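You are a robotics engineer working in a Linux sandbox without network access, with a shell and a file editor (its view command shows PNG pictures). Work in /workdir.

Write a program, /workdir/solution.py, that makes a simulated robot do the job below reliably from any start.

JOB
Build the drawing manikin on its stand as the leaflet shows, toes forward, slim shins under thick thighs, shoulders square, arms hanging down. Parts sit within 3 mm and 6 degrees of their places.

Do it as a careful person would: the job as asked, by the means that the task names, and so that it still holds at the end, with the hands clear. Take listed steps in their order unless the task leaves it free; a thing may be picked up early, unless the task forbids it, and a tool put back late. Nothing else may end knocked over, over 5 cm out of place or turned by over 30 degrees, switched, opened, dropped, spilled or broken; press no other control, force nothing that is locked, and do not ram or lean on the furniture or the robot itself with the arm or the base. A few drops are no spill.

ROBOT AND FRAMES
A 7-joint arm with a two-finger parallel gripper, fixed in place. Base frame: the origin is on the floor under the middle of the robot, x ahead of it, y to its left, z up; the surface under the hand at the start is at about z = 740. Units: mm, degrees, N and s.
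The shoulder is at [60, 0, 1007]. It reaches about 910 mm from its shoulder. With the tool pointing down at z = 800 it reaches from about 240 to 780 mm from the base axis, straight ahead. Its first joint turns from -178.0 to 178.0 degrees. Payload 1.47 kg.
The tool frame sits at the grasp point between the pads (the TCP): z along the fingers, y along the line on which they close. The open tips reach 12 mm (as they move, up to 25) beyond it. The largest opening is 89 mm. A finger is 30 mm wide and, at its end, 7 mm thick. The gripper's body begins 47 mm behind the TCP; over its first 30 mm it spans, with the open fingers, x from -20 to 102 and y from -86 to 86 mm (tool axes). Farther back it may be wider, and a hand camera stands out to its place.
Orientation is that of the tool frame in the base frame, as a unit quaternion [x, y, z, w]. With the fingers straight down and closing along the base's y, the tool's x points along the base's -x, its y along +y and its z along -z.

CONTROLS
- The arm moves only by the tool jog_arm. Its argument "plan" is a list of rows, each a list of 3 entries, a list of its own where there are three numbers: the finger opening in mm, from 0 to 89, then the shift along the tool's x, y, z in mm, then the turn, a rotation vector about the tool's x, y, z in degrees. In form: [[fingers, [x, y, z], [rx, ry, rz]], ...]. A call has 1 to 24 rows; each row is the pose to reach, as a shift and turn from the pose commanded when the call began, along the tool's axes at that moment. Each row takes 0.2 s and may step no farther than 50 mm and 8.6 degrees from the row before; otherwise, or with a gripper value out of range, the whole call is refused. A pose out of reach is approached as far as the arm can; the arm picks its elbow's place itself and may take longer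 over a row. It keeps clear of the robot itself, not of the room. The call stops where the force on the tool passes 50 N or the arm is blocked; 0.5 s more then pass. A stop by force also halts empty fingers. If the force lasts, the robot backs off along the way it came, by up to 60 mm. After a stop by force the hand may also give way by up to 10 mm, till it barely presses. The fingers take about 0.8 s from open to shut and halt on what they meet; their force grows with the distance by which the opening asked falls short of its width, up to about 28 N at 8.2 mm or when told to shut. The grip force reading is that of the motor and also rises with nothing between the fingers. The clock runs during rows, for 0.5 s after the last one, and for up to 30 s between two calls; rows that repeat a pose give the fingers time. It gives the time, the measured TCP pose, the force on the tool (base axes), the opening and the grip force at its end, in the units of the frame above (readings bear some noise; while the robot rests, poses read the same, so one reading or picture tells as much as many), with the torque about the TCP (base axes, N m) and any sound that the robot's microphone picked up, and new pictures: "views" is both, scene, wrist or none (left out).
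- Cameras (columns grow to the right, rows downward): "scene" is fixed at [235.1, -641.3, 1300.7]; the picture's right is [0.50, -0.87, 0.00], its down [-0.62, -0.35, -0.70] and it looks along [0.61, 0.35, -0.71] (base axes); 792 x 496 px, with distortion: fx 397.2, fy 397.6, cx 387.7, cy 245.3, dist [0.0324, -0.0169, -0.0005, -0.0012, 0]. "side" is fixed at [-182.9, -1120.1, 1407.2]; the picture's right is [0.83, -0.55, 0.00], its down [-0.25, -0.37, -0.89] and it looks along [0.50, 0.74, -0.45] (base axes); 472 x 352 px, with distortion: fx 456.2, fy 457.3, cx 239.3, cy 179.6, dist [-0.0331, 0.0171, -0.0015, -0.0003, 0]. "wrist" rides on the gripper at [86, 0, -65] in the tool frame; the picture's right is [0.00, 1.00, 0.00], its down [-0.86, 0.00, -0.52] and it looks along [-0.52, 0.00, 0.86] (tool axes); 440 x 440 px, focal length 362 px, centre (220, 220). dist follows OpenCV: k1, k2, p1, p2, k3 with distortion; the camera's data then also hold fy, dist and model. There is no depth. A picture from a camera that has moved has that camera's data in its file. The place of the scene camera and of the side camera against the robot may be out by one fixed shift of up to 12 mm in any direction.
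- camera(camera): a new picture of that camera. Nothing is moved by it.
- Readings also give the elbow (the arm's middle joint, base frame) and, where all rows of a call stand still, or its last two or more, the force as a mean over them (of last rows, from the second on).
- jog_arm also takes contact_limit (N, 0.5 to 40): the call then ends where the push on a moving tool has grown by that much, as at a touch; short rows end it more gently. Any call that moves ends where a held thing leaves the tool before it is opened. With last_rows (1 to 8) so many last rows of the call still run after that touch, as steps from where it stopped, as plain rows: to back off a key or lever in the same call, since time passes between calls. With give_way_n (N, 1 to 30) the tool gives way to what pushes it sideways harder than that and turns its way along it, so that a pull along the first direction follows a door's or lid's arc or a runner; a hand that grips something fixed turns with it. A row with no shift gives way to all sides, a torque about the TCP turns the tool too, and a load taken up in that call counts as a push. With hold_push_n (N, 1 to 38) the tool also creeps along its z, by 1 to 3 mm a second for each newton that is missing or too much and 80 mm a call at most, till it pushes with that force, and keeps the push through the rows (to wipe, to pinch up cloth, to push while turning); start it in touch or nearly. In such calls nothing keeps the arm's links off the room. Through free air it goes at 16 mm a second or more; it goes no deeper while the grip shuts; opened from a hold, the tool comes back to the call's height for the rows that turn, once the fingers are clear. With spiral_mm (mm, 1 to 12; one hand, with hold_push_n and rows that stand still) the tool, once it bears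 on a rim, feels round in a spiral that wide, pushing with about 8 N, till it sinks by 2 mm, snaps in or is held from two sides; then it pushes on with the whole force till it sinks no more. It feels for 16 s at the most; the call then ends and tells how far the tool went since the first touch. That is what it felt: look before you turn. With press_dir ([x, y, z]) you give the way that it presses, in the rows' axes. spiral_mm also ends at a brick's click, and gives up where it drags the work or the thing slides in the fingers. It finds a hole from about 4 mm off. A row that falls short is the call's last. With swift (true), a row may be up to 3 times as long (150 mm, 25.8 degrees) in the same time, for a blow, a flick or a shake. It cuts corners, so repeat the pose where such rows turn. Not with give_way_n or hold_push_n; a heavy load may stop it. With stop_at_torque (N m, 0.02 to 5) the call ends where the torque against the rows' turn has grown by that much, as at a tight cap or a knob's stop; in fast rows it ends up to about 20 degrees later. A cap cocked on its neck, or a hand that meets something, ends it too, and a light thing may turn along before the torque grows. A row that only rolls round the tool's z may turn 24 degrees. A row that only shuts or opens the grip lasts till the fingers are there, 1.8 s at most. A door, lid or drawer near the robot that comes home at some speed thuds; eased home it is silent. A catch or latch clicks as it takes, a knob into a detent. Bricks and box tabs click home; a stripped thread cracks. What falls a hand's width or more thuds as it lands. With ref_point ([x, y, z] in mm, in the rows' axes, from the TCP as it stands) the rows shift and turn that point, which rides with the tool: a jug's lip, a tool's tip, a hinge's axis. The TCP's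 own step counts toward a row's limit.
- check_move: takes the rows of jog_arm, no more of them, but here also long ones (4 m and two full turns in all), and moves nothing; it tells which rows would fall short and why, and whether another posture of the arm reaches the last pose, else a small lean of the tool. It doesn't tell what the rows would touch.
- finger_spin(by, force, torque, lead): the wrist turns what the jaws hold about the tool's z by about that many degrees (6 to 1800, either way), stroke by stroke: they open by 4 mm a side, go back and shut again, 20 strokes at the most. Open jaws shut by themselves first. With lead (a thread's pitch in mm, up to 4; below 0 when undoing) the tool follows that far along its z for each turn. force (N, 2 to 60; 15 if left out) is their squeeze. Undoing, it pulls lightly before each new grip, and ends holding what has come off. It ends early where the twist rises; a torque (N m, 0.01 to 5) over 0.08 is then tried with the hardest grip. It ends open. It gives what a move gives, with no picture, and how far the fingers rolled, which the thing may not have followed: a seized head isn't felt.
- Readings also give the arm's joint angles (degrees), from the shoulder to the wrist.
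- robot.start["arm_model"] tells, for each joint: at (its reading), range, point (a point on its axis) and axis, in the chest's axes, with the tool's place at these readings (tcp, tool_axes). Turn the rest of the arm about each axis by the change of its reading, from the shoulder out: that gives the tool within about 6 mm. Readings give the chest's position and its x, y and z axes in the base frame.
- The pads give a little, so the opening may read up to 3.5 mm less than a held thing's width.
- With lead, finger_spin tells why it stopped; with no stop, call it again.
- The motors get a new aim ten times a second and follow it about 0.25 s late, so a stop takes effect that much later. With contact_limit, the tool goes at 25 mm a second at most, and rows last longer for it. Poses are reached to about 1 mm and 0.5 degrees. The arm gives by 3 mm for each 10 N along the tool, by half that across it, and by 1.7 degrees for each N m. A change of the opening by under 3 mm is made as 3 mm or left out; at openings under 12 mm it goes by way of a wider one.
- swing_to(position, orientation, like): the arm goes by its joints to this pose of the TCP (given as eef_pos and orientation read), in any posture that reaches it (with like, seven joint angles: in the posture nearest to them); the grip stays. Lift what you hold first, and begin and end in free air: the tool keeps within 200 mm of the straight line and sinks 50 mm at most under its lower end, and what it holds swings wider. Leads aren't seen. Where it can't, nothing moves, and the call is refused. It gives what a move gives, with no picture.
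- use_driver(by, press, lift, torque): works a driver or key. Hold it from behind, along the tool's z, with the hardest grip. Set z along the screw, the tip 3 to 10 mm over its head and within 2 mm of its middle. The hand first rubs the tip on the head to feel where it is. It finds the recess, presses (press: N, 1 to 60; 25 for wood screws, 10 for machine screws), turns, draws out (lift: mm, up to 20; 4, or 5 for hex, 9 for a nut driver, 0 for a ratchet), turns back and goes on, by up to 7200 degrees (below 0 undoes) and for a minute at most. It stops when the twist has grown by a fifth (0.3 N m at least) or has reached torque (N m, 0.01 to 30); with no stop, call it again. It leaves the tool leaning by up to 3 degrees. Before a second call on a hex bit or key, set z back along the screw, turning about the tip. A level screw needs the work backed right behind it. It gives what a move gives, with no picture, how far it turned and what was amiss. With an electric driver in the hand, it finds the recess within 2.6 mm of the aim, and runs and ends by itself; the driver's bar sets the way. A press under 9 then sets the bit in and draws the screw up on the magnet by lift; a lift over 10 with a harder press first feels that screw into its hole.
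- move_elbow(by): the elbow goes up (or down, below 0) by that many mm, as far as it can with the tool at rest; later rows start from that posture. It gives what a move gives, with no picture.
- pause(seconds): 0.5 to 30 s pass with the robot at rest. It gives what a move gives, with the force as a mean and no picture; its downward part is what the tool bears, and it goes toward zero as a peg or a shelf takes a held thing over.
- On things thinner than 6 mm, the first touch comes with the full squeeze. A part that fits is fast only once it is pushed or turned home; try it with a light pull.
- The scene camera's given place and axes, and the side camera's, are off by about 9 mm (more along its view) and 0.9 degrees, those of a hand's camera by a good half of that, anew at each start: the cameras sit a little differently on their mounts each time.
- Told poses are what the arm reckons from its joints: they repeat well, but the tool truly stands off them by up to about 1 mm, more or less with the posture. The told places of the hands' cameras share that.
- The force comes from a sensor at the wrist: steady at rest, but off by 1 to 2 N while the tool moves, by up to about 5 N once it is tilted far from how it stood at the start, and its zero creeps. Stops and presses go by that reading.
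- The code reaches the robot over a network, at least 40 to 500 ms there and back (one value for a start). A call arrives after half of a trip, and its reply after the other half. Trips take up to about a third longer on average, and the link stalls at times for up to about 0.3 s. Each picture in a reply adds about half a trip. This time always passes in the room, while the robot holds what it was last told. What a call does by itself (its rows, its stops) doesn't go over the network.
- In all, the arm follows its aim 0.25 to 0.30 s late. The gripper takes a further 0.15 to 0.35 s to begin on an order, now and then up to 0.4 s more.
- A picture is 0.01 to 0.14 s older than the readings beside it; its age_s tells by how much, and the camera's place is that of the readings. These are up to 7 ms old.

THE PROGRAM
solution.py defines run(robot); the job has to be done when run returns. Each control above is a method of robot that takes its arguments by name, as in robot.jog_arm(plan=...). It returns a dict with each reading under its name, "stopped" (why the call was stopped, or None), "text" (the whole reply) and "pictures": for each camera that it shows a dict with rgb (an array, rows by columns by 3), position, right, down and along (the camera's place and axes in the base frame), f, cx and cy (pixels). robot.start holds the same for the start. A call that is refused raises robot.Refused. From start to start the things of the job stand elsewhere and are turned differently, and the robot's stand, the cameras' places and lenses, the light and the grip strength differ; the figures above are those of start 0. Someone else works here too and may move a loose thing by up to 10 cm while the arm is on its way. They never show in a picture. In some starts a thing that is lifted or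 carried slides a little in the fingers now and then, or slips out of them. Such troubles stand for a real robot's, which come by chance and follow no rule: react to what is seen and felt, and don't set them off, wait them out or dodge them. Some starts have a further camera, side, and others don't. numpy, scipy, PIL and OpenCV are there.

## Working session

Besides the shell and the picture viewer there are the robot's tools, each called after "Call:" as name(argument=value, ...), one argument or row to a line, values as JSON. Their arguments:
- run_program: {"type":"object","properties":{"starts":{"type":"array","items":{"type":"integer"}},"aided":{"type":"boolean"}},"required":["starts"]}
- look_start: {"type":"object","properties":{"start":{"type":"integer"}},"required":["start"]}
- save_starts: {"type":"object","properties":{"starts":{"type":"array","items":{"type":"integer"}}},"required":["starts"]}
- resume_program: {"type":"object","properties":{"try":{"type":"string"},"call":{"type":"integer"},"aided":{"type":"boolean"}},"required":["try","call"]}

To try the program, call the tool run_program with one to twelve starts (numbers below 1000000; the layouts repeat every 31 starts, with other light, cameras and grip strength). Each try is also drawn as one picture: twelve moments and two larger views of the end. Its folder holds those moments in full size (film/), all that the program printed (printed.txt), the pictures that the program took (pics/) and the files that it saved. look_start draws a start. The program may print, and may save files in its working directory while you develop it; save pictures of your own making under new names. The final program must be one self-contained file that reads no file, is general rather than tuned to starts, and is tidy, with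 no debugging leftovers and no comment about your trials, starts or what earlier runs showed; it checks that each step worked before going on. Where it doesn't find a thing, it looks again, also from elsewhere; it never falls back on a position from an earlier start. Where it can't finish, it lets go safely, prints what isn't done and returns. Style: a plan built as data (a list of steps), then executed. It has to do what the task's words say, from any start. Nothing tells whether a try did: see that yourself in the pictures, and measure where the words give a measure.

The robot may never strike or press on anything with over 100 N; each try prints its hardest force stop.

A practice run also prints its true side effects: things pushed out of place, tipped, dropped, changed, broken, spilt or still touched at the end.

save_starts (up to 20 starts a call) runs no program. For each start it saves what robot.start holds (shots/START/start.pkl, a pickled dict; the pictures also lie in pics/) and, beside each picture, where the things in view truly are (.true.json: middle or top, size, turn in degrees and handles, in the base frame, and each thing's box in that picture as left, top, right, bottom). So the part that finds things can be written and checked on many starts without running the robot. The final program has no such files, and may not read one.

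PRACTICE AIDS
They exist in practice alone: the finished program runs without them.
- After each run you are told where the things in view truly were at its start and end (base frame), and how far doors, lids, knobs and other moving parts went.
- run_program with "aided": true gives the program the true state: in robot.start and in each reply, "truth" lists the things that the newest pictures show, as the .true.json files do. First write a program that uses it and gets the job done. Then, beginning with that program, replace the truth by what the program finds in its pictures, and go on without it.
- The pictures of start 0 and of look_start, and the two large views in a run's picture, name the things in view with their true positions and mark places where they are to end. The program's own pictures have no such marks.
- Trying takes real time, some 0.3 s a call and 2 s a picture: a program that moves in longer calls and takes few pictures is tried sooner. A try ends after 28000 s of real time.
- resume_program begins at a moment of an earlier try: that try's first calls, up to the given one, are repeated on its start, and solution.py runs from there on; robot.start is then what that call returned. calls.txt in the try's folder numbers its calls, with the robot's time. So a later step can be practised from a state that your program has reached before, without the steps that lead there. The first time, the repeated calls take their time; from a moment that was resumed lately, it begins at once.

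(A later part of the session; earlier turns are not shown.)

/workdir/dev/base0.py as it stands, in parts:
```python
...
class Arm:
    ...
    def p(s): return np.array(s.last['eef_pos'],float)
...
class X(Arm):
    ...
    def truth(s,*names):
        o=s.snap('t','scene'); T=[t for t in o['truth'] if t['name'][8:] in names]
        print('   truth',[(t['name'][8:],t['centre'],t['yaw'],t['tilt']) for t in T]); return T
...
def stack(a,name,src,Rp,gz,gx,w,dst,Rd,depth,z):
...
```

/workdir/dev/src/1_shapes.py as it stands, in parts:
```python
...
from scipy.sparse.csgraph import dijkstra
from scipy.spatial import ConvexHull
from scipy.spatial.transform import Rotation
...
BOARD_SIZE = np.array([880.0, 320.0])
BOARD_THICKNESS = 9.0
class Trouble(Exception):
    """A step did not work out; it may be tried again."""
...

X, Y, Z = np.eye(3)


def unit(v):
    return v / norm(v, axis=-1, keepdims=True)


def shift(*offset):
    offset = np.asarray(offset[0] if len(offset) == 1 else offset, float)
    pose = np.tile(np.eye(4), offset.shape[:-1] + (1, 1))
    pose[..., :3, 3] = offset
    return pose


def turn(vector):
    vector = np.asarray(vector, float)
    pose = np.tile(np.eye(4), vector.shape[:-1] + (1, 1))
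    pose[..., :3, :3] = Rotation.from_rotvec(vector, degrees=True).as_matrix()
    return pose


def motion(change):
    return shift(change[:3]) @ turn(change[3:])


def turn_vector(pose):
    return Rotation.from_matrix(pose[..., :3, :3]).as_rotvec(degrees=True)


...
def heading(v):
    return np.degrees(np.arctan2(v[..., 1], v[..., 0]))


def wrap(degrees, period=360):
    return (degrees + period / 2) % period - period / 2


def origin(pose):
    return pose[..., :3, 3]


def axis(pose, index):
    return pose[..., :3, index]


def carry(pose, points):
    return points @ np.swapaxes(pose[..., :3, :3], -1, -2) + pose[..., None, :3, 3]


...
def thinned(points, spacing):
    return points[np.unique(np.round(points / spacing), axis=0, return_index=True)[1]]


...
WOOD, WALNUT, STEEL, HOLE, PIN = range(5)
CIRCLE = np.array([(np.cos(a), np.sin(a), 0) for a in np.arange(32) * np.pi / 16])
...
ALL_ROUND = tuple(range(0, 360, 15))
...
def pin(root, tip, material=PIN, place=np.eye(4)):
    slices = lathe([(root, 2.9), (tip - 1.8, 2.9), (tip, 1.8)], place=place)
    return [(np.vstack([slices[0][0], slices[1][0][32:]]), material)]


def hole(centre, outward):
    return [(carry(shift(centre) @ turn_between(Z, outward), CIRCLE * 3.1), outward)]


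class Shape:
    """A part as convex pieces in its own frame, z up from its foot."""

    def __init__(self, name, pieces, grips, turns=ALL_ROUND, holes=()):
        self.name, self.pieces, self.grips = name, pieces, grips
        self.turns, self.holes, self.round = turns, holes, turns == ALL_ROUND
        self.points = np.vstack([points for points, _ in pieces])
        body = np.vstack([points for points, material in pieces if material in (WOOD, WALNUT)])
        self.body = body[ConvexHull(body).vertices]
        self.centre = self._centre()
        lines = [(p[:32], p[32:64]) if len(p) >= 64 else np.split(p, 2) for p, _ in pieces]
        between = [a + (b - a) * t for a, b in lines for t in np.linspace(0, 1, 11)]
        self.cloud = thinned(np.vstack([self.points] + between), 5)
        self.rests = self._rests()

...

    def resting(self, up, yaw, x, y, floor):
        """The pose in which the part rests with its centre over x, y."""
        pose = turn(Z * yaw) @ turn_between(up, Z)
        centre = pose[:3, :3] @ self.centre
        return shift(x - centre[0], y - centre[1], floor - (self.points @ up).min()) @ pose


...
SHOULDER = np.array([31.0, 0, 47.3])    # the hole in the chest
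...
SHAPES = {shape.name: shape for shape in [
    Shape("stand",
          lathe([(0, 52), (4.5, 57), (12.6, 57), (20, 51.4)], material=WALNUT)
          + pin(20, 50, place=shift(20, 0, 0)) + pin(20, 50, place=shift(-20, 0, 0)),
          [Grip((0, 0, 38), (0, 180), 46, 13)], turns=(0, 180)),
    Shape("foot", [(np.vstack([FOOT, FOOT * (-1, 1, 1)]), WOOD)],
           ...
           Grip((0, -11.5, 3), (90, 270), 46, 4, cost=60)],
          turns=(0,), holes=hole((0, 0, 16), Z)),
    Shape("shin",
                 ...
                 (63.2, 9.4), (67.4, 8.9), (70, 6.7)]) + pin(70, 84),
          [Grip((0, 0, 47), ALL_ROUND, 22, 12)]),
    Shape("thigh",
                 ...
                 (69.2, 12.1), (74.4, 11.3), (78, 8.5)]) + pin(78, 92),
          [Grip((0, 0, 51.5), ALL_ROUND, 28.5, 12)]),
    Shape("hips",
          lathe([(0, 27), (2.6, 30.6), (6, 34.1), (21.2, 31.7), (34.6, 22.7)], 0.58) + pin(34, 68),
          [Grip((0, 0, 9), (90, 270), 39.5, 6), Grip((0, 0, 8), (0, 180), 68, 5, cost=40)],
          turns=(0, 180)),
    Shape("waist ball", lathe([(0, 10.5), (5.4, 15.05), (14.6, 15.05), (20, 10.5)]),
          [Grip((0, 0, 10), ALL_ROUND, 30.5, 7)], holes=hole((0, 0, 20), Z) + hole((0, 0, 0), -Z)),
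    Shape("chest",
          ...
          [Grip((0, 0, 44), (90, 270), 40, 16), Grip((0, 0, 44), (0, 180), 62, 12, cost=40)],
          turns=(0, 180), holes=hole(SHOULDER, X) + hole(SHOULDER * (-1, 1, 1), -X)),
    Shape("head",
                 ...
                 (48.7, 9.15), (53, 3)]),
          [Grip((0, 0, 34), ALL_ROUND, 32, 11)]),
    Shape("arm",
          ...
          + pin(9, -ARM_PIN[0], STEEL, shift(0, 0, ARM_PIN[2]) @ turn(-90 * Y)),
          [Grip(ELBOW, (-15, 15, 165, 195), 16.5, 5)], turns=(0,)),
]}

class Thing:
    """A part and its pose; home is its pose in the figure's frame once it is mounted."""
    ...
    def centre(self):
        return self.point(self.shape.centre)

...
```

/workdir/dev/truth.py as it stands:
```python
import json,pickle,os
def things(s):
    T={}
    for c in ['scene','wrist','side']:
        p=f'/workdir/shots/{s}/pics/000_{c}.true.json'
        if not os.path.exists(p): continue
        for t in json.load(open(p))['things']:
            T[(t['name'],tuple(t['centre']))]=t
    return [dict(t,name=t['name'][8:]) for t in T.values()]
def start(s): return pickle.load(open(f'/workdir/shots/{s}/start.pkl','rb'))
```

```bash
cd /workdir/dev/src; python - <<'E'
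s=open('1_shapes.py').read()
a=s.index("    def __init__(self, name, pieces, grips"); b=s.index("    def resting(self")
s=s[:a]+'''    def __init__(self, name, pieces, grips, rests, turns=ALL_ROUND, holes=()):
        self.name, self.pieces, self.grips, self.holes = name, pieces, grips, holes
        self.turns, self.round = turns, turns == ALL_ROUND
        self.points = np.vstack([points for points, _ in pieces])
        solids = [points for points, material in pieces if material in (WOOD, WALNUT)]
        volumes = [ConvexHull(points).volume for points in solids]
        self.volume = sum(volumes)
        self.centre = np.average([p.mean(0) for p in solids], axis=0, weights=volumes)
        halves = [np.split(points, 2) for points, _ in pieces]
        between = [a + (b - a) * t for a, b in halves for t in np.linspace(0, 1, 11)]
        self.cloud = thinned(np.vstack([self.points] + between), 4)
        grid = np.mgrid[-58:58:3, -58:58:3, 1.5:140:3].reshape(3, -1).T
        faces = [ConvexHull(points).equations for points in solids]
        inside = grid[np.any([(grid @ f[:, :3].T + f[:, 3]).max(1) < 0 for f in faces], axis=0)]
        self.core = np.random.default_rng(0).permutation(inside)[:160]
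        faces = -ConvexHull(self.points).equations[:, :3]
        self.rests = [faces[np.argmax(faces @ rest)] for rest in rests]

'''+s[b:]
s=s.replace('''    """A part as convex pieces in its own frame, z up from its foot."""
''','''    """A part as convex pieces in its own frame, z up from its foot.

    rests: roughly the directions that can point up while it lies or stands on a flat top.
    turns: the turns about its z that leave it the same.
    """
''')
s=s.replace('''    return [(np.vstack([slices[0][0], slices[1][0][32:]]), material)]''','''    return [(points, material) for points, _ in slices]''')
s=s.replace('''(0, 180), 46, 13)], turns=(0, 180)),''','''(0, 180), 46, 13)], [Z], turns=(0, 180)),''')
s=s.replace('''          turns=(0,), holes=hole((0, 0, 16), Z)),''','''          [Z, X, -X, -Z], turns=(0,), holes=hole((0, 0, 16), Z)),''')
s=s.replace('''ALL_ROUND, 22, 12)]),''','''ALL_ROUND, 22, 12)], [Z, (1, 0, -0.07), (1, 0, 0.06)]),''')
s=s.replace('''ALL_ROUND, 28.5, 12)]),''','''ALL_ROUND, 28.5, 12)], [Z, (1, 0, -0.09), (1, 0, 0.1)]),''')
s=s.replace('''68, 5, cost=40)],
          turns=(0, 180)),''','''68, 5, cost=40)],
          [Z, (0, 1, -0.1)], turns=(0, 180)),''')
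s=s.replace('''30.5, 7)], holes=hole((0, 0, 20), Z) + hole((0, 0, 0), -Z)),''','''30.5, 7)], [Z, X],
          holes=hole((0, 0, 20), Z) + hole((0, 0, 0), -Z)),''')
s=s.replace('''          turns=(0, 180), holes=hole(SHOULDER, X) + hole(SHOULDER * (-1, 1, 1), -X)),''','''          [Z, (0, 1, 0.16), Y], turns=(0, 180),
          holes=hole(SHOULDER, X) + hole(SHOULDER * (-1, 1, 1), -X)),''')
s=s.replace('''ALL_ROUND, 32, 11)]),''','''ALL_ROUND, 32, 11)], [Z, (1, 0, 0.25)]),''')
s=s.replace('''16.5, 5)], turns=(0,)),''','''16.5, 5)],
          [(0.26, 1, 0.03), (0.26, -1, 0.03)], turns=(0,)),''')
open('1_shapes.py','w').write(s)
E
cat > 2_motion.py <<'E'


# ----------------------------------------------------------------------------- motion

DOWN = turn(180 * Y)    # the fingers straight down


def finger_tip(opening):
    """How far the finger tips reach beyond the TCP."""
    return np.sqrt(55 ** 2 - (opening / 2 - 9) ** 2) - 30


def gripper_boxes(opening):
    """Low and high corners of the gripper's parts on the tool's +y side, fingers first."""
    half, tip = opening / 2, finger_tip(opening)
    return np.array([
        [(-15, half, tip - 42), (15, half + 7, tip)],
        [(-9, half + 7, tip - 45), (9, half + 13, tip - 9)],
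        [(-10, half + 2, tip - 60), (10, half + 27, tip - 35)],
        [(-12, half / 2 + 8, -95), (12, 54 + 0.77 * half, tip - 49)],
        [(-22, 0, -75), (22, 47, -45)],
        [(-58, 0, -128), (-30, 25, -72)],
        [(35, 0, -133), (93, 11, -72)],
        [(65, 0, -98), (107, 19, -49)],
        [(-42, 0, -160), (42, 56, -72)]])


def corners(boxes):
    return np.vstack([list(product(*box.T)) for box in boxes])


def box_distance(points, boxes):
    """The least distance between any of the points and any of the boxes."""
    points = points[:, None]
    beyond = np.maximum(boxes[:, 0] - points, points - boxes[:, 1])
    return (norm(np.maximum(beyond, 0), axis=2) + np.minimum(beyond.max(2), 0)).min(initial=99)


class Reach:
    """The arm's kinematics. Its postures keep the elbow upright, the third joint at 0."""

    FREE = [0, 1, 3, 4, 5]
    WRISTS = [(0, 70), (80, 80), (-80, 80), (0, -30)]

    def __init__(self, start):
        model = start["arm_model"]
        chest, tool = shift(start["chest position"]), shift(model["tcp"])
        chest[:3, :3] = np.transpose(start["chest axes"])
        tool[:3, :3] = Rotation.from_matrix(np.transpose(model["tool_axes"])).as_matrix()
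        self.at, self.limits = np.array(model["at"]), np.array(model["range"]) + (7, -7)
        self.points = carry(chest, np.array(model["point"]))
        self.axes = unit(np.array(model["axis"])) @ chest[:3, :3].T
        self.tool, self.shoulder = chest @ tool, self.points[0]

    def forward(self, joints):
        """The tool's poses, and the joints' points and axes, for rows of joint angles."""
        link, points, axes = np.eye(4), [], []
        for point, direction, change in zip(self.points, self.axes, (joints - self.at).T):
            link = link @ shift(point) @ turn(np.outer(change, direction)) @ shift(-point)
            points.append(carry(link, point)[:, 0])
            axes.append(link[:, :3, :3] @ direction)
        return link @ self.tool, np.stack(points, 1), np.stack(axes, 1)

    def near(self, poses, seeds):
        """The joint angles for the poses nearest to the seeds; NaN where there are none."""
        joints = np.nan_to_num(np.broadcast_to(seeds, (len(poses), 7)), nan=30.0)
        for _ in range(25):
            tool, points, axes = self.forward(joints)
            tcp, along = origin(tool), axis(tool, 2)
            miss = np.hstack([(origin(poses) - tcp) / 300, axis(poses, 2) - along])
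            if np.abs(miss).max(initial=0) < 1e-4:
                break
            rates = np.concatenate([np.cross(axes, tcp[:, None] - points) / 300,
                                    np.cross(axes, along[:, None])], 2)[:, self.FREE]
            square = rates @ rates.transpose(0, 2, 1) + 1e-4 * np.eye(5)
            step = np.linalg.solve(square, rates @ miss[..., None])[..., 0]
            step /= np.maximum(1, np.abs(step).max(1, keepdims=True) / 0.4)
            joints[:, self.FREE] += np.degrees(step)
            joints = np.clip(joints, *self.limits.T)
        joints[:, 6] = wrap(joints[:, 6] + turn_vector(inv(tool) @ poses)[:, 2])
        good = ((np.abs(miss).max(1) < 1e-3) & (np.abs(joints[:, 6]) < self.limits[6, 1])
                & (norm(points[:, 5] - self.shoulder, axis=1) < 635))
        return np.where(good[:, None] & np.isfinite(seeds), joints, np.nan)

    def solve(self, poses):
        joints = np.full((len(poses), 7), np.nan)
        wrists = origin(poses) - 200 * axis(poses, 2) - self.shoulder
        for roll, pitch in self.WRISTS:
            left = np.isnan(joints[:, 0]) & (norm(wrists, axis=1) < 750)
            if left.any():
                seeds = np.tile([0.0, 0, 0, 120, roll, pitch, 0], (left.sum(), 1))
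                seeds[:, 0] = heading(wrists[left])
                joints[left] = self.near(poses[left], seeds)
        return joints

    def follow(self, poses, joints):
        """Like near, for a short straight move: no joint may have to jump."""
        result = self.near(poses, joints)
        return np.where((np.abs(result - joints).max(1) < 45)[:, None], result, np.nan)


class Room:
    """What is known of the surroundings, and how much space a pose leaves."""

    def __init__(self, reach):
        self.reach, self.things, self.studs = reach, [], np.empty((0, 3))
        self.board = self.fixed = None
        self.column = np.vstack([CIRCLE * 75 + reach.shoulder + z * Z for z in range(-270, 80, 20)])

    def set_board(self, board):
        """The board's y points away from the robot; the leaflet leans behind it."""
        along, up = np.mgrid[-300:301:15, 0:271:15].reshape(2, -1)
        leaflet = np.column_stack([along, 178 + 0.36 * up, up - BOARD_THICKNESS])
        self.board, self.fixed = board, np.vstack([carry(board, leaflet), self.column])

    def beyond_board(self, points):
        return (np.abs(carry(inv(self.board), points)[..., :2]) - BOARD_SIZE / 2).max(-1)

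    def floor(self, points):
        return np.where(self.beyond_board(points) < 2, origin(self.board)[2],
                        origin(self.board)[2] - BOARD_THICKNESS)

    def obstacles(self, but=()):
        return np.vstack([self.fixed] + [carry(thing.pose, thing.shape.cloud)
                                         for thing in self.things if thing not in but])

    def gripper_space(self, poses, opening, obstacles, load=None):
        """The gap between the obstacles and the gripper with its load (thing, pose in it)."""
        boxes, space = gripper_boxes(opening), np.empty(len(poses))
        for i, pose in enumerate(poses):
            near = obstacles[norm(obstacles - carry(pose, -60 * Z), axis=1) < 170]
            local = carry(inv(pose), near)
            space[i] = box_distance(np.where([0, 1, 0], np.abs(local), local), boxes)
            if load:
                points = load[0].shape.points
                box = np.array([[points.min(0), points.max(0)]])
                space[i] = min(space[i], box_distance(carry(inv(load[1]), local), box))
        return space

    def floor_space(self, poses, opening, load=None):
        points = corners(gripper_boxes(opening))
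        points = [points, points * (1, -1, 1)]
        if load:
            points.append(carry(load[1], load[0].shape.cloud[::4]))
        points = carry(poses, np.vstack(points))
        return (points[..., 2] - self.floor(points)).min(1)

    def arm_space(self, joints, obstacles):
        """The gap around the wrist and the forearm, taken as a chain of balls."""
        tool, points, _ = self.reach.forward(joints)
        elbow, wrist, flange = points[:, 3], points[:, 5], origin(tool) - 175 * axis(tool, 2)
        hub = flange - 75 * axis(tool, 2)
        balls = [(flange, 48), ((flange + hub) / 2, 52), (hub, 58), (wrist, 65)]
        balls += [(wrist + (elbow - wrist) * t, 65) for t in (0.2, 0.4, 0.6, 0.8, 1)]
        centres, radii = np.stack([c for c, _ in balls], 1), np.array([r for _, r in balls])
        gaps = KDTree(obstacles).query(centres)[0]
        return (np.minimum(gaps, centres[..., 2] - origin(self.board)[2]) - radii).min(1)

    def space(self, joints, opening, obstacles, load=None):
        """The least gap in each posture; far below zero where there is no posture."""
        space, known = np.full(len(joints), -99.0), np.isfinite(joints[:, 0])
        if known.any():
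            poses = self.reach.forward(joints[known])[0]
            space[known] = np.min([self.gripper_space(poses, opening, obstacles, load),
                                   self.floor_space(poses, opening, load),
                                   self.arm_space(joints[known], obstacles)], axis=0)
        return space

    def route(self, start, goal, opening, load=None):
        """Postures from start to goal that free straight moves of the joints connect."""
        obstacles = thinned(self.obstacles(but=load[:1] if load else ()), 8)
        ends = np.array([start, goal])
        end_poses = self.reach.forward(ends)[0]
        end_space = self.space(ends, opening, obstacles, load)

        def free(joints):
            poses = self.reach.forward(joints)[0]
            away = norm(origin(poses)[:, None] - origin(end_poses), axis=2)
            needed = np.minimum(25, (end_space - 2 + 0.15 * away).min(1))
            return self.space(joints, opening, obstacles, load) > needed

        def clear(a, b):
            return free(np.linspace(a, b, 3 + int(np.abs(b - a) @ (.7, .7, .5, .6, .3, .4, .15))))

        if clear(start, goal).all():
            return [start, goal]
        random = np.random.default_rng(0)
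        nodes = [self.reach.near(shift(lift * Z - back * axis(end_poses, 2)) @ end_poses, ends)
                 for lift in (0, 60, 140, 240) for back in (0, 60, 140) if lift or back]
        nodes.append(start + (goal - start) * random.uniform(0, 1, (160, 1))
                     + random.normal((0, -15, 0, 0, 0, 0, 0), (20, 20, 0, 25, 10, 25, 0), (160, 7)))
        nodes = np.clip(np.vstack(nodes), *self.reach.limits.T)
        nodes = nodes[np.isfinite(nodes[:, 0])]
        nodes = np.vstack([ends, nodes[free(nodes)]])
        lengths = 15 + norm((nodes[:, None] - nodes) * (1, 1, 1, 1, .5, .7, .2), axis=2)
        lengths[0, 1], checked = np.inf, set()
        for _ in range(400):
            before, path = dijkstra(lengths, indices=0, return_predecessors=True)[1], [1]
            if before[1] < 0:
                break
            while path[0]:
                path.insert(0, before[path[0]])
            for a, b in zip(path, path[1:]):
                if (a, b) not in checked and not clear(nodes[a], nodes[b]).all():
                    lengths[a, b] = np.inf
                    break
                checked.add((a, b))
            else:
                return list(nodes[path])
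        raise Trouble("there is no free way for the arm")


class Hand:
    """The robot's moves. aim is the pose last commanded, pose the one measured."""

    def __init__(self, robot, room):
        self.robot, self.room, self.load = robot, room, None
        self._read(robot.start)
        self.aim, self.opening = self.pose, min(self.width, 89.0)

    def _read(self, reply):
        self.pose = shift(reply["eef_pos"])
        self.pose[:3, :3] = Rotation.from_quat(reply["orientation"]).as_matrix()
        self.joints, self.width = np.array(reply["joint angles"]), reply["gripper_width"]
        if self.load:
            self.load[0].pose = self.pose @ self.load[1]
        return bool(reply["stopped"])

    def hold(self, thing):
        self.load = (thing, inv(self.pose) @ thing.pose)

    def glide(self, goal, step=30.0, touch=None):
        """Moves straight to the goal; tells whether a touch or a stop ended the move."""
        options = {"contact_limit": touch} if touch else {}
        while True:
            change = inv(self.aim) @ goal
            change = np.concatenate([origin(change), turn_vector(change)])
            count = int(max(norm(change[:3]) / step, norm(change[3:]) / 6)) + 1
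            rows = np.outer(np.arange(1, min(count, 24) + 1) / count, change)
            plan = [[float(self.opening), row[:3].tolist(), row[3:].tolist()] for row in rows]
            stopped = self._read(self.robot.jog_arm(plan=plan, **options))
            self.aim = self.aim @ motion(rows[-1])
            short = norm(origin(self.aim) - origin(self.pose)) > 3
            if stopped or short:
                self.aim = self.pose
                return True
            if count <= 24:
                return False

    def move(self, goal, step=30.0):
        if self.glide(goal, step):
            raise Trouble("the arm was stopped on its way")

    def grip(self, opening):
        self.opening = opening
        self.glide(self.aim)

    def travel(self, joints):
        """Goes through free air to a posture."""
        route = self.room.route(self.joints, joints, self.width, self.load)
        for a, b in zip(route, route[1:]):
            count = int(np.max(np.abs(b - a) / (55, 35, 35, 35, 55, 45, 170))) + 1
            for posture in np.linspace(a, b, count + 1)[1:]:
                self._swing(posture)

    def _swing(self, joints):
        self.aim = self.room.reach.forward(joints[None])[0][0]
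        orientation = Rotation.from_matrix(self.aim[:3, :3]).as_quat()
        try:
            reply = self.robot.swing_to(position=origin(self.aim).tolist(),
                                        orientation=orientation.tolist(), like=joints.tolist())
        except self.robot.Refused as refusal:
            self.aim = self.pose
            raise Trouble(f"a move was refused: {refusal}") from None
        if self._read(reply) or norm(origin(self.aim) - origin(self.pose)) > 5:
            self.aim = self.pose
            raise Trouble("the arm was stopped on its way")
E
sed -i 's/from scipy.spatial import ConvexHull/from scipy.spatial import ConvexHull, KDTree/' 1_shapes.py
cat 1_shapes.py 2_motion.py > /tmp/m.py; cd ..; python - <<'E'
import time,sys; t=time.time(); sys.path.insert(0,'/tmp')
from m import *
print(time.time()-t)
np.set_printoptions(precision=2,suppress=True,linewidth=200)
for n,s in SHAPES.items(): print(n,s.centre,int(s.volume),len(s.cloud),len(s.core),np.array(s.rests).round(2).tolist())
import truth
r=Reach(truth.start(0))
P=np.array([shift(400+50*i,-100,800)@turn(Z*30*i)@DOWN for i in range(9)]+[shift(440,-223,981)@turn(Z*a)@turn(90*Y)@turn(180*Z) for a in range(0,360,45)])
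t=time.time(); q=r.solve(P); print(time.time()-t); print(q)
ok=np.isfinite(q[:,0]); print(np.abs(r.forward(q[ok])[0]-P[ok]).max())
print(r.forward(q[:1])[1])
E
grep -h "joint angles" /workdir/runs/013_start0/calls.txt | tail -1; tail -3 /workdir/runs/013_start0/calls.txt | cut -c1-300
```

```text
4.937568187713623
stand [-0.    0.    9.92] 191813 394 160 [[-0.0, 0.0, 1.0]]
foot [ 0.   -8.71  7.97] 9933 61 160 [[0.0, -0.0, 1.0], [1.0, -0.03, 0.01], [-1.0, -0.03, 0.01], [0.0, -0.0, -1.0]]
shin [-0.   -0.   35.66] 17652 365 160 [[-0.0, -0.0, 1.0], [0.99, 0.1, -0.08], [0.99, -0.1, 0.07]]
thigh [-0.   0.  39.1] 32520 445 160 [[-0.0, -0.0, 1.0], [0.99, -0.1, -0.1], [0.99, -0.1, 0.09]]
hips [-0.    0.   16.19] 58269 479 160 [[-0.0, -0.0, 1.0], [0.06, 0.99, -0.09]]
waist ball [-0. -0. 10.] 12064 192 160 [[0.0, -0.0, 1.0], [1.0, -0.1, -0.0]]
chest [-0.    0.   32.99] 95441 655 160 [[0.0, -0.0, 1.0], [0.06, 0.99, 0.16], [0.06, 1.0, -0.02]]
head [-0.   -0.   29.12] 23748 360 160 [[0.0, -0.0, 1.0], [0.96, 0.1, 0.24]]
arm [-0.    0.   76.59] 23110 554 160 [[0.29, 0.96, 0.03], [0.29, -0.96, 0.03]]
0.06233716011047363
[[-16.42  -2.89   0.   152.38  -0.    30.51 163.59]
 [-14.41   4.97   0.   142.66  -0.    32.37 135.6 ]
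 [-12.83  12.44   0.   132.37  -0.    35.19 107.18]
 [-11.55  19.85   0.   121.32  -0.    38.84  78.45]
 [-10.51  27.48   0.   109.22   0.    43.3   49.5 ]
 [ -9.64  35.73   0.    95.52   0.    48.75  20.37]
 [ -8.9   45.29   0.    79.05   0.    55.66  -8.89]
 [   nan    nan    nan    nan    nan    nan    nan]
 [   nan    nan    nan    nan    nan    nan    nan]
 [   nan    nan    nan    nan    nan    nan    nan]
 [   nan    nan    nan    nan    nan    nan    nan]
 [   nan    nan    nan    nan    nan    nan    nan]
 [   nan    nan    nan    nan    nan    nan    nan]
 [   nan    nan    nan    nan    nan    nan    nan]
 [   nan    nan    nan    nan    nan    nan    nan]
 [   nan    nan    nan    nan    nan    nan    nan]
 [   nan    nan    nan    nan    nan    nan    nan]]
0.11098935056332948
[[[  60.      0.1  1007.2 ]
  [  60.      0.1  1007.2 ]
  [  45.78    4.25 1299.79]
  [  96.14  -10.59 1302.49]
  [ 326.98  -78.64 1046.82]
  [ 326.98  -78.64 1046.82]
  [ 399.95 -100.04  949.8 ]]]
291 411.5 s camera
292 411.9 s camera
293 412.2 s camera
```

```bash
cd /workdir/dev; python - <<'E'
import time,sys,pickle; sys.path.insert(0,'/tmp')
from m import *
np.set_printoptions(precision=2,suppress=True,linewidth=200)
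import truth
r=Reach(truth.start(0))
L=pickle.load(open('/workdir/runs/013_start0/log.pkl','rb'))
l=L[-1]; print(l['p'],l['R'],l['joints'])
P=shift(l['p']); P[:3,:3]=l['R']
print(r.near(P[None],np.array(l['joints'])), r.solve(P[None]))
P=np.array([shift(440,-223,981)@turn(Z*a)@turn(90*Y)@turn(180*Z) for a in range(0,360,45)])
print(P[0])
for seed in [(0,70),(80,80),(-80,80),(0,-30),(170,40)]:
    print(seed); print(r.near(P,np.array([-30,0,0,120,*seed,0.])))
E
```

```text
[ 440.8 -242.9  980.7] [[ 0.03  0.33  0.94]
 [ 0.01 -0.95  0.33]
 [ 1.   -0.   -0.03]] [-67.5, 2.2, 3.2, 144.9, 94.4, 84.8, -147.0]
[[ -67.57    2.27    3.2   144.89   94.49   84.83 -147.12]] [[ -64.39    2.24    0.    144.92   94.54   84.95 -147.11]]
[[  -0.   -0.    1.  440.]
 [   0.   -1.    0. -223.]
 [   1.    0.    0.  981.]
 [   0.    0.    0.    1.]]
(0, 70)
[[ -54.93  -11.93    0.    161.33  121.14   72.99 -154.16]
 [    nan     nan     nan     nan     nan     nan     nan]
 [    nan     nan     nan     nan     nan     nan     nan]
 [    nan     nan     nan     nan     nan     nan     nan]
 [    nan     nan     nan     nan     nan     nan     nan]
 [    nan     nan     nan     nan     nan     nan     nan]
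 [    nan     nan     nan     nan     nan     nan     nan]
 [    nan     nan     nan     nan     nan     nan     nan]]
(80, 80)
[[ -54.93  -11.93    0.    161.33  121.14   72.99 -154.16]
 [    nan     nan     nan     nan     nan     nan     nan]
 [    nan     nan     nan     nan     nan     nan     nan]
 [    nan     nan     nan     nan     nan     nan     nan]
 [    nan     nan     nan     nan     nan     nan     nan]
 [    nan     nan     nan     nan     nan     nan     nan]
 [    nan     nan     nan     nan     nan     nan     nan]
 [    nan     nan     nan     nan     nan     nan     nan]]
(-80, 80)
[[    nan     nan     nan     nan     nan     nan     nan]
 [    nan     nan     nan     nan     nan     nan     nan]
 [    nan     nan     nan     nan     nan     nan     nan]
 [    nan     nan     nan     nan     nan     nan     nan]
 [    nan     nan     nan     nan     nan     nan     nan]
 [    nan     nan     nan     nan     nan     nan     nan]
 [    nan     nan     nan     nan     nan     nan     nan]
 [ -18.34  -19.63    0.    167.01 -149.21   61.2   163.99]]
(0, -30)
[[nan nan nan nan nan nan nan]
 [nan nan nan nan nan nan nan]
 [nan nan nan nan nan nan nan]
 [nan nan nan nan nan nan nan]
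 [nan nan nan nan nan nan nan]
 [nan nan nan nan nan nan nan]
 [nan nan nan nan nan nan nan]
 [nan nan nan nan nan nan nan]]
(170, 40)
[[ -54.93  -11.93    0.    161.33  121.14   72.99 -154.16]
 [    nan     nan     nan     nan     nan     nan     nan]
 [    nan     nan     nan     nan     nan     nan     nan]
 [    nan     nan     nan     nan     nan     nan     nan]
 [    nan     nan     nan     nan     nan     nan     nan]
 [    nan     nan     nan     nan     nan     nan     nan]
 [    nan     nan     nan     nan     nan     nan     nan]
 [    nan     nan     nan     nan     nan     nan     nan]]
```

```bash
cd /workdir/dev; python - <<'E'
import time,sys,pickle; sys.path.insert(0,'/tmp')
from m import *
np.set_printoptions(precision=0,suppress=True,linewidth=220)
import truth
r=Reach(truth.start(0))
seeds=[(a,b) for a in (0,80,-80,150,-150) for b in (80,-50)]
for R in (370,450,550,650,720):
  print('R',R)
  for a in range(0,181,20):
    P=(shift(R,0,981)@turn(Z*a)@turn(90*Y)@turn(180*Z))[None]
    w=origin(P[0])-200*axis(P[0],2)-r.shoulder
    sols={}
    for s in seeds:
        q=r.near(P,np.array([heading(w),0,0,130,*s,0.]))[0]
        if np.isfinite(q[0]): sols.setdefault(tuple(np.round(q[[1,3,4,5,6]]/3)*3+0),[]).append(seeds.index(s))
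    print('  ',a,[(np.int32(k).tolist(),v) for k,v in sols.items()])
E
```

```text
R 370
   0 []
   20 []
   40 []
   60 [([-9, 159, 72, 102, -153], [0, 2, 3, 4, 6])]
   80 [([6, 141, 60, 108, -153], [0, 2, 4, 6])]
   100 [([18, 126, 48, 117, -153], [0, 2, 4, 6])]
   120 [([27, 111, 39, 126, -156], [0, 2, 4, 6])]
   140 [([33, 99, 27, 135, -159], [0, 2, 4, 6, 8])]
   160 [([39, 87, 15, 141, -168], [0, 2, 4, 6, 8])]
   180 []
R 450
   0 []
   20 []
   40 [([-15, 165, 102, 84, -150], [0, 2, 6, 7])]
   60 [([0, 147, 81, 96, -150], [0, 2, 3, 4, 6])]
   80 [([15, 129, 66, 105, -147], [0, 2, 3, 4, 6])]
   100 [([27, 111, 57, 117, -147], [0, 2, 4, 6])]
   120 [([39, 93, 45, 129, -147], [0, 2, 4, 6])]
   140 [([48, 75, 36, 141, -150], [0, 2, 4, 6])]
   160 [([57, 54, 24, 156, -159], [0, 2, 4, 6])]
   180 []
R 550
   0 []
   20 [([-9, 156, 141, 63, -162], [0, 2, 6, 7])]
   40 [([3, 147, 111, 78, -150], [0, 2, 6, 7]), ([33, 135, -69, -84, 12], [1, 3, 5, 9])]
   60 [([15, 132, 90, 90, -144], [0, 2, 4, 6])]
   80 [([27, 111, 75, 102, -141], [0, 2, 3, 4, 6])]
   100 [([42, 90, 63, 117, -135], [0, 2, 6])]
   120 [([57, 60, 57, 135, -132], [0, 2, 6])]
   140 []
   160 []
   180 []
R 650
   0 [([33, 138, 0, -78, 0], [0, 1, 3, 5, 7, 9])]
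   20 [([9, 138, 144, 60, -162], [0, 2, 6, 7]), ([36, 129, -36, -78, 9], [1, 3, 5, 9])]
   40 [([15, 129, 117, 72, -147], [0, 2, 6, 7]), ([42, 111, -66, -78, 24], [1, 3, 5, 9])]
   60 [([27, 111, 93, 87, -138], [0, 2, 6]), ([57, 81, -87, -87, 42], [1, 3, 4, 5, 9])]
   80 [([42, 90, 81, 102, -132], [0, 2, 3, 4, 6])]
   100 [([60, 54, 72, 120, -120], [0, 2, 4, 6])]
   120 []
   140 []
   160 []
   180 []
R 720
   0 [([39, 120, 0, -69, 0], [0, 1, 3, 5, 7, 9])]
   20 [([18, 123, 144, 57, -159], [0, 2, 6, 7]), ([42, 114, -36, -69, 15], [1, 3, 5, 9])]
   40 [([27, 114, 117, 69, -144], [0, 2, 6, 7]), ([54, 90, -66, -72, 33], [1, 3, 5, 9])]
   60 [([36, 96, 96, 84, -132], [0, 2, 6])]
   80 [([54, 69, 84, 102, -123], [0, 2, 3, 4, 6])]
   100 []
   120 []
   140 []
   160 []
   180 []
```

```bash
cd /workdir/dev/src; python - <<'E'
s=open('1_shapes.py').read()
a=s.index("        halves = [np.split"); b=s.index("        faces = -ConvexHull(self.points)")
s=s[:a]+'''        self.cloud = thinned(np.vstack([self.points] + [skin(points) for points, _ in pieces]), 4)
        spread = RANDOM.uniform(self.points.min(0), self.points.max(0), (1500, 3))
        faces = [ConvexHull(points).equations for points in solids]
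        inside = np.any([(spread @ f[:, :3].T + f[:, 3]).max(1) < 0 for f in faces], axis=0)
        self.core = spread[inside][:200]
'''+s[b:]
s=s.replace('''def hole(centre, outward):''','''def skin(points):
    """Points spread over the surface of a convex piece."""
    triangles = points[ConvexHull(points).simplices]
    areas = norm(np.cross(*(triangles[:, 1:] - triangles[:, :1]).transpose(1, 0, 2)), axis=1)
    chosen = RANDOM.choice(triangles, int(areas.sum() / 12), p=areas / areas.sum())
    return (chosen * RANDOM.dirichlet((1, 1, 1), len(chosen))[..., None]).sum(1)


def hole(centre, outward):''')
s=s.replace("X, Y, Z = np.eye(3)\n","X, Y, Z = np.eye(3)\nRANDOM = np.random.default_rng(0)\n")
open('1_shapes.py','w').write(s)
s=open('2_motion.py').read()
s=s.replace("(0, -30)]","(0, -50)]").replace("        random = np.random.default_rng(0)\n","").replace("random.uniform","RANDOM.uniform").replace("random.normal","RANDOM.normal")
open('2_motion.py','w').write(s)
E
cat 1_shapes.py 2_motion.py > /tmp/m.py; cd ..; cat > /tmp/t.py <<'E'
import time,sys; t=time.time(); sys.path.insert(0,'/tmp'); sys.path.insert(0,'/workdir/dev')
from m import *
print(time.time()-t,[(len(s.cloud),len(s.core)) for s in SHAPES.values()])
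import truth,os
def camera_pose(p):
    T=shift(p['position']); T[:3,:3]=Rotation.from_matrix(np.transpose([p['right'],p['down'],p['along']])).as_matrix(); return T
def chroma(rgb):
    lg=np.log(rgb.astype(np.float32)+4); return lg[...,::2]-lg[...,1:2]
def vote(p,pts):
    c=chroma(cv2.blur(p['rgb'],(3,3))); b=p['rgb'].sum(2); white=np.median(c[b>np.median(b)],axis=0); c=c-white
    g=(c[...,0]<-0.11)&(c[...,1]<0.03)&(b>60)
    L=carry(inv(camera_pose(p)),pts); xy=L[...,:2]/np.maximum(L[...,2:],1); r2=(xy**2).sum(-1,keepdims=True)
    k=p.get('dist',(0,0)); uv=xy*(1+k[0]*np.minimum(r2,2)+k[1]*np.minimum(r2,2)**2)*p['f']+(p['cx'],p['cy'])
    return cv2.remap(np.where(g,1,-.5).astype(np.float32),uv.astype(np.float32),None,cv2.INTER_NEAREST),g
for s in sorted(map(int,os.listdir('/workdir/shots'))):
    st=truth.start(s); G=np.mgrid[-400:1300:10,-850:850:10].transpose(1,2,0); G=np.dstack([G,np.full(G.shape[:2],749.)])
    best=(-9,)
    for yaw in range(-180,0,2):
        F=shift(450,0,749)@turn(Z*yaw); P=carry(F,np.dstack([np.mgrid[-900:900:10,-700:700:10].transpose(1,2,0),np.zeros((180,140))]))
        if yaw==-180:
            V=sum(vote(p,G)[0] for n,p in st['pictures'].items())
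        W=cv2.remap(V,np.float32((P[...,1]+850)/10),np.float32((P[...,0]+400)/10),cv2.INTER_LINEAR)
        S=cv2.boxFilter(W,-1,(33,89)); i=np.unravel_index(S.argmax(),S.shape)
        if S[i]>best[0]: best=(S[i],yaw,P[i])
    b=[t for t in truth.things(s) if t['name']=='work board']
    print(s,list(st['pictures'])[2:],round(best[0],2),best[1],best[2][:2].round(),b and ((best[2]-b[0]['centre'])[:2].round(),best[1]-b[0]['yaw']))
E
python /tmp/t.py
```

```text
1.2029378414154053 [(2711, 200), (178, 200), (366, 200), (548, 200), (867, 200), (248, 200), (1178, 200), (420, 200), (561, 200)]
0 ['side'] 1.52 -88 [ 443. -100.] (array([ 2., 23.]), 1.0)
1 ['side'] 1.48 -46 [547. 274.] []
2 ['side'] 1.55 -46 [433. 248.] []
3 ['side'] 1.68 -90 [430. -80.] (array([-11.,  19.]), 2.0)
4 ['side'] 1.07 -46 [350. 348.] (array([-4.,  9.]), -1.0)
5 ['side'] 1.29 -44 [387. 381.] []
6 ['side'] 1.67 -44 [280. 414.] (array([-6.,  2.]), 0.0)
7 ['side'] 1.8 -44 [359. 338.] (array([-12.,  17.]), -1.0)
8 ['side'] 1.75 -44 [388. 296.] (array([-1., -8.]), 1.0)
9 ['side'] 1.55 -90 [430. -80.] (array([ 2., 22.]), 1.0)
10 ['side'] 1.74 -46 [448. 290.] (array([ 6., -6.]), -1.0)
11 ['side'] 1.43 -44 [396. 275.] []
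12 ['side'] 1.55 -48 [378. 379.] (array([-2.,  1.]), -1.0)
13 ['side'] 1.46 -46 [500. 423.] []
14 ['side'] 1.77 -48 [422. 271.] (array([2., 1.]), -2.0)
15 ['side'] 1.75 -46 [436. 403.] (array([5., 9.]), -2.0)
16 ['side'] 1.88 -46 [456. 339.] (array([-12.,  11.]), -1.0)
17 ['side'] 1.52 -46 [336. 349.] (array([-10.,   4.]), -1.0)
18 ['side'] 1.58 -42 [430. 247.] (array([-7., -7.]), 1.0)
19 ['side'] 1.43 -46 [490. 261.] []
20 ['side'] 1.54 -46 [458. 438.] (array([-2., -6.]), 0.0)
21 ['side'] 1.35 -46 [484. 353.] []
22 ['side'] 1.61 -46 [392. 305.] (array([ 2., -3.]), -1.0)
23 ['side'] 1.58 -46 [421. 361.] (array([-1.,  5.]), -1.0)
24 ['side'] 1.67 -46 [419. 276.] (array([-5.,  7.]), -1.0)
25 ['side'] 1.56 -46 [378. 334.] []
26 ['side'] 1.73 -90 [450. -10.] (array([12.,  0.]), 0.0)
27 ['side'] 1.75 -92 [427. -99.] (array([  2., -13.]), 0.0)
28 ['side'] 1.94 -46 [371. 341.] (array([11.,  7.]), 0.0)
29 ['side'] 1.63 -44 [423. 332.] (array([-16.,   1.]), 0.0)
30 ['side'] 1.57 -46 [406. 333.] []
31 ['side'] 1.6 -88 [ 443. -100.] (array([ 2., 23.]), 1.0)
32 ['side'] 1.37 -46 [561. 274.] []
35 ['side'] 1.6 -46 [371. 341.] (array([17.,  2.]), -1.0)
39 ['side'] 1.76 -44 [402. 296.] (array([13., -8.]), 1.0)
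40 ['side'] 1.5 -92 [417. -89.] (array([-11.,  13.]), -1.0)
41 ['side'] 1.72 -46 [434. 319.] (array([-8., 23.]), -1.0)
```

```bash
mkdir -p /workdir/dev/tmp; cd /workdir/dev; cat > tmp/survey.py <<'E'

import pickle,time
def camera_pose(p):
    T=shift(p['position']); T[:3,:3]=Rotation.from_matrix(np.transpose([p['right'],p['down'],p['along']])).as_matrix(); return T
def chroma(rgb):
    lg=np.log(rgb.astype(np.float32)+4); return lg[...,::2]-lg[...,1:2]
def vote(p,pts):
    c=chroma(cv2.blur(p['rgb'],(3,3))); b=p['rgb'].sum(2); white=np.median(c[b>np.median(b)],axis=0); c=c-white
    g=(c[...,0]<-0.11)&(c[...,1]<0.03)&(b>60)
    L=carry(inv(camera_pose(p)),pts); xy=L[...,:2]/np.maximum(L[...,2:],1); r2=(xy**2).sum(-1,keepdims=True)
    k=p.get('dist',(0,0)); uv=xy*(1+k[0]*np.minimum(r2,2)+k[1]*np.minimum(r2,2)**2)*p['f']+(p['cx'],p['cy'])
    return cv2.remap(np.where(g,1,-.5).astype(np.float32),uv.astype(np.float32),None,cv2.INTER_NEAREST)
def board(st):
    G=np.mgrid[-400:1300:10,-850:850:10].transpose(1,2,0); G=np.dstack([G,np.full(G.shape[:2],749.)]); best=(-9,)
    V=sum(vote(p,G) for n,p in st['pictures'].items())
    for yaw in range(-180,0,2):
        F=shift(450,0,749)@turn(Z*yaw); P=carry(F,np.dstack([np.mgrid[-900:900:10,-700:700:10].transpose(1,2,0),np.zeros((180,140))]))
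        W=cv2.remap(V,np.float32((P[...,1]+850)/10),np.float32((P[...,0]+400)/10),cv2.INTER_LINEAR)
        S=cv2.boxFilter(W,-1,(33,89)); i=np.unravel_index(S.argmax(),S.shape)
        if S[i]>best[0]: best=(S[i],yaw,P[i])
    return shift(best[2])@turn(Z*best[1])
def run(robot):
    reach=Reach(robot.start); room=Room(reach); room.set_board(board(robot.start)); hand=Hand(robot,room)
    mount=inv(hand.pose)@camera_pose(robot.start['pictures']['wrist']); LOG=[]
    T={}
    for t in robot.start['truth']: T[tuple(t['centre'])]=t
    for t in T.values():
        n=t['name'][8:]
        if n in SHAPES: room.things.append(Thing(SHAPES[n],SHAPES[n].resting(SHAPES[n].rests[0],t['yaw'],*t['centre'][:2],749)))
    def look(point,bearing,distance,slant=31,tag=''):
        opts=np.array(list(product((0,20,-20,40,-40,60,-60,90,-90,135,-135,180),(0,-15,15,-30),(1,.85,1.2,1.45))))
        opts=opts[np.argsort(np.abs(opts[:,0])/25+np.abs(opts[:,1])/12+6*np.abs(np.log(opts[:,2])))]
        poses=shift(point)@turn(np.outer(bearing+opts[:,0]+90,Z))@turn(np.outer(180-slant-opts[:,1],X))@shift(np.outer(-distance*opts[:,2],Z))@inv(mount)
        obstacles=room.obstacles()
        for o,q in zip(opts,reach.solve(poses)):
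            if room.space(q[None],89,obstacles)[0]>25:
                hand.travel(q); hand._read(robot.pause(seconds=.5)); r=robot.camera(camera='wrist')
                LOG.append(dict(tag=tag,pic=r['pictures']['wrist'],pose=hand.pose,aim=hand.aim,truth=r['truth'],joints=hand.joints,want=q,opt=o,width=hand.width)); return
        print('none',tag)
    b=heading(axis(room.board,0))
    try:
        for s in (1,-1):
            for u in (-360,-180,0,180,360): look(carry(room.board,X*u*s)[0],b+90-90*s,400,tag='survey')
        for t in sorted(room.things,key=lambda t:(t.shape.name!='stand',t.centre()@axis(room.board,0))):
            c=t.centre(); h=heading(c)
            if t.shape.name=='stand':
                for dh,d,sl in((-110,230,31),(-55,180,48),(0,260,15),(55,180,48),(110,230,31),(180,200,31)): look(c+Z*15,h+dh,d,sl,'stand')
            else:
                for dh,d,sl in((50,190,48),(-40,165,31)): look(c,h+dh,d,sl,t.shape.name)
    finally:
        pickle.dump(dict(log=LOG,start=dict(robot.start),board=room.board),open('log.pkl','wb'))
E
cat src/1_shapes.py src/2_motion.py tmp/survey.py > ../solution.py
python - <<'E'
import sys; sys.path.insert(0,'/workdir')
from solution import *
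np.set_printoptions(precision=2,suppress=True)
import truth
st=truth.start(0); room=Room(Reach(st)); h=Hand(type('R',(),dict(start=st)),room); mount=inv(h.pose)@camera_pose(st['pictures']['wrist'])
print(shift(500,0,749)@turn(Z*90)@turn(X*149)@shift(-400*Z)@inv(mount))
E
```

```text
[[  -1.      0.     -0.    381.93]
 [   0.      1.      0.      0.3 ]
 [   0.      0.     -1.   1027.65]
 [   0.      0.      0.      1.  ]]
```

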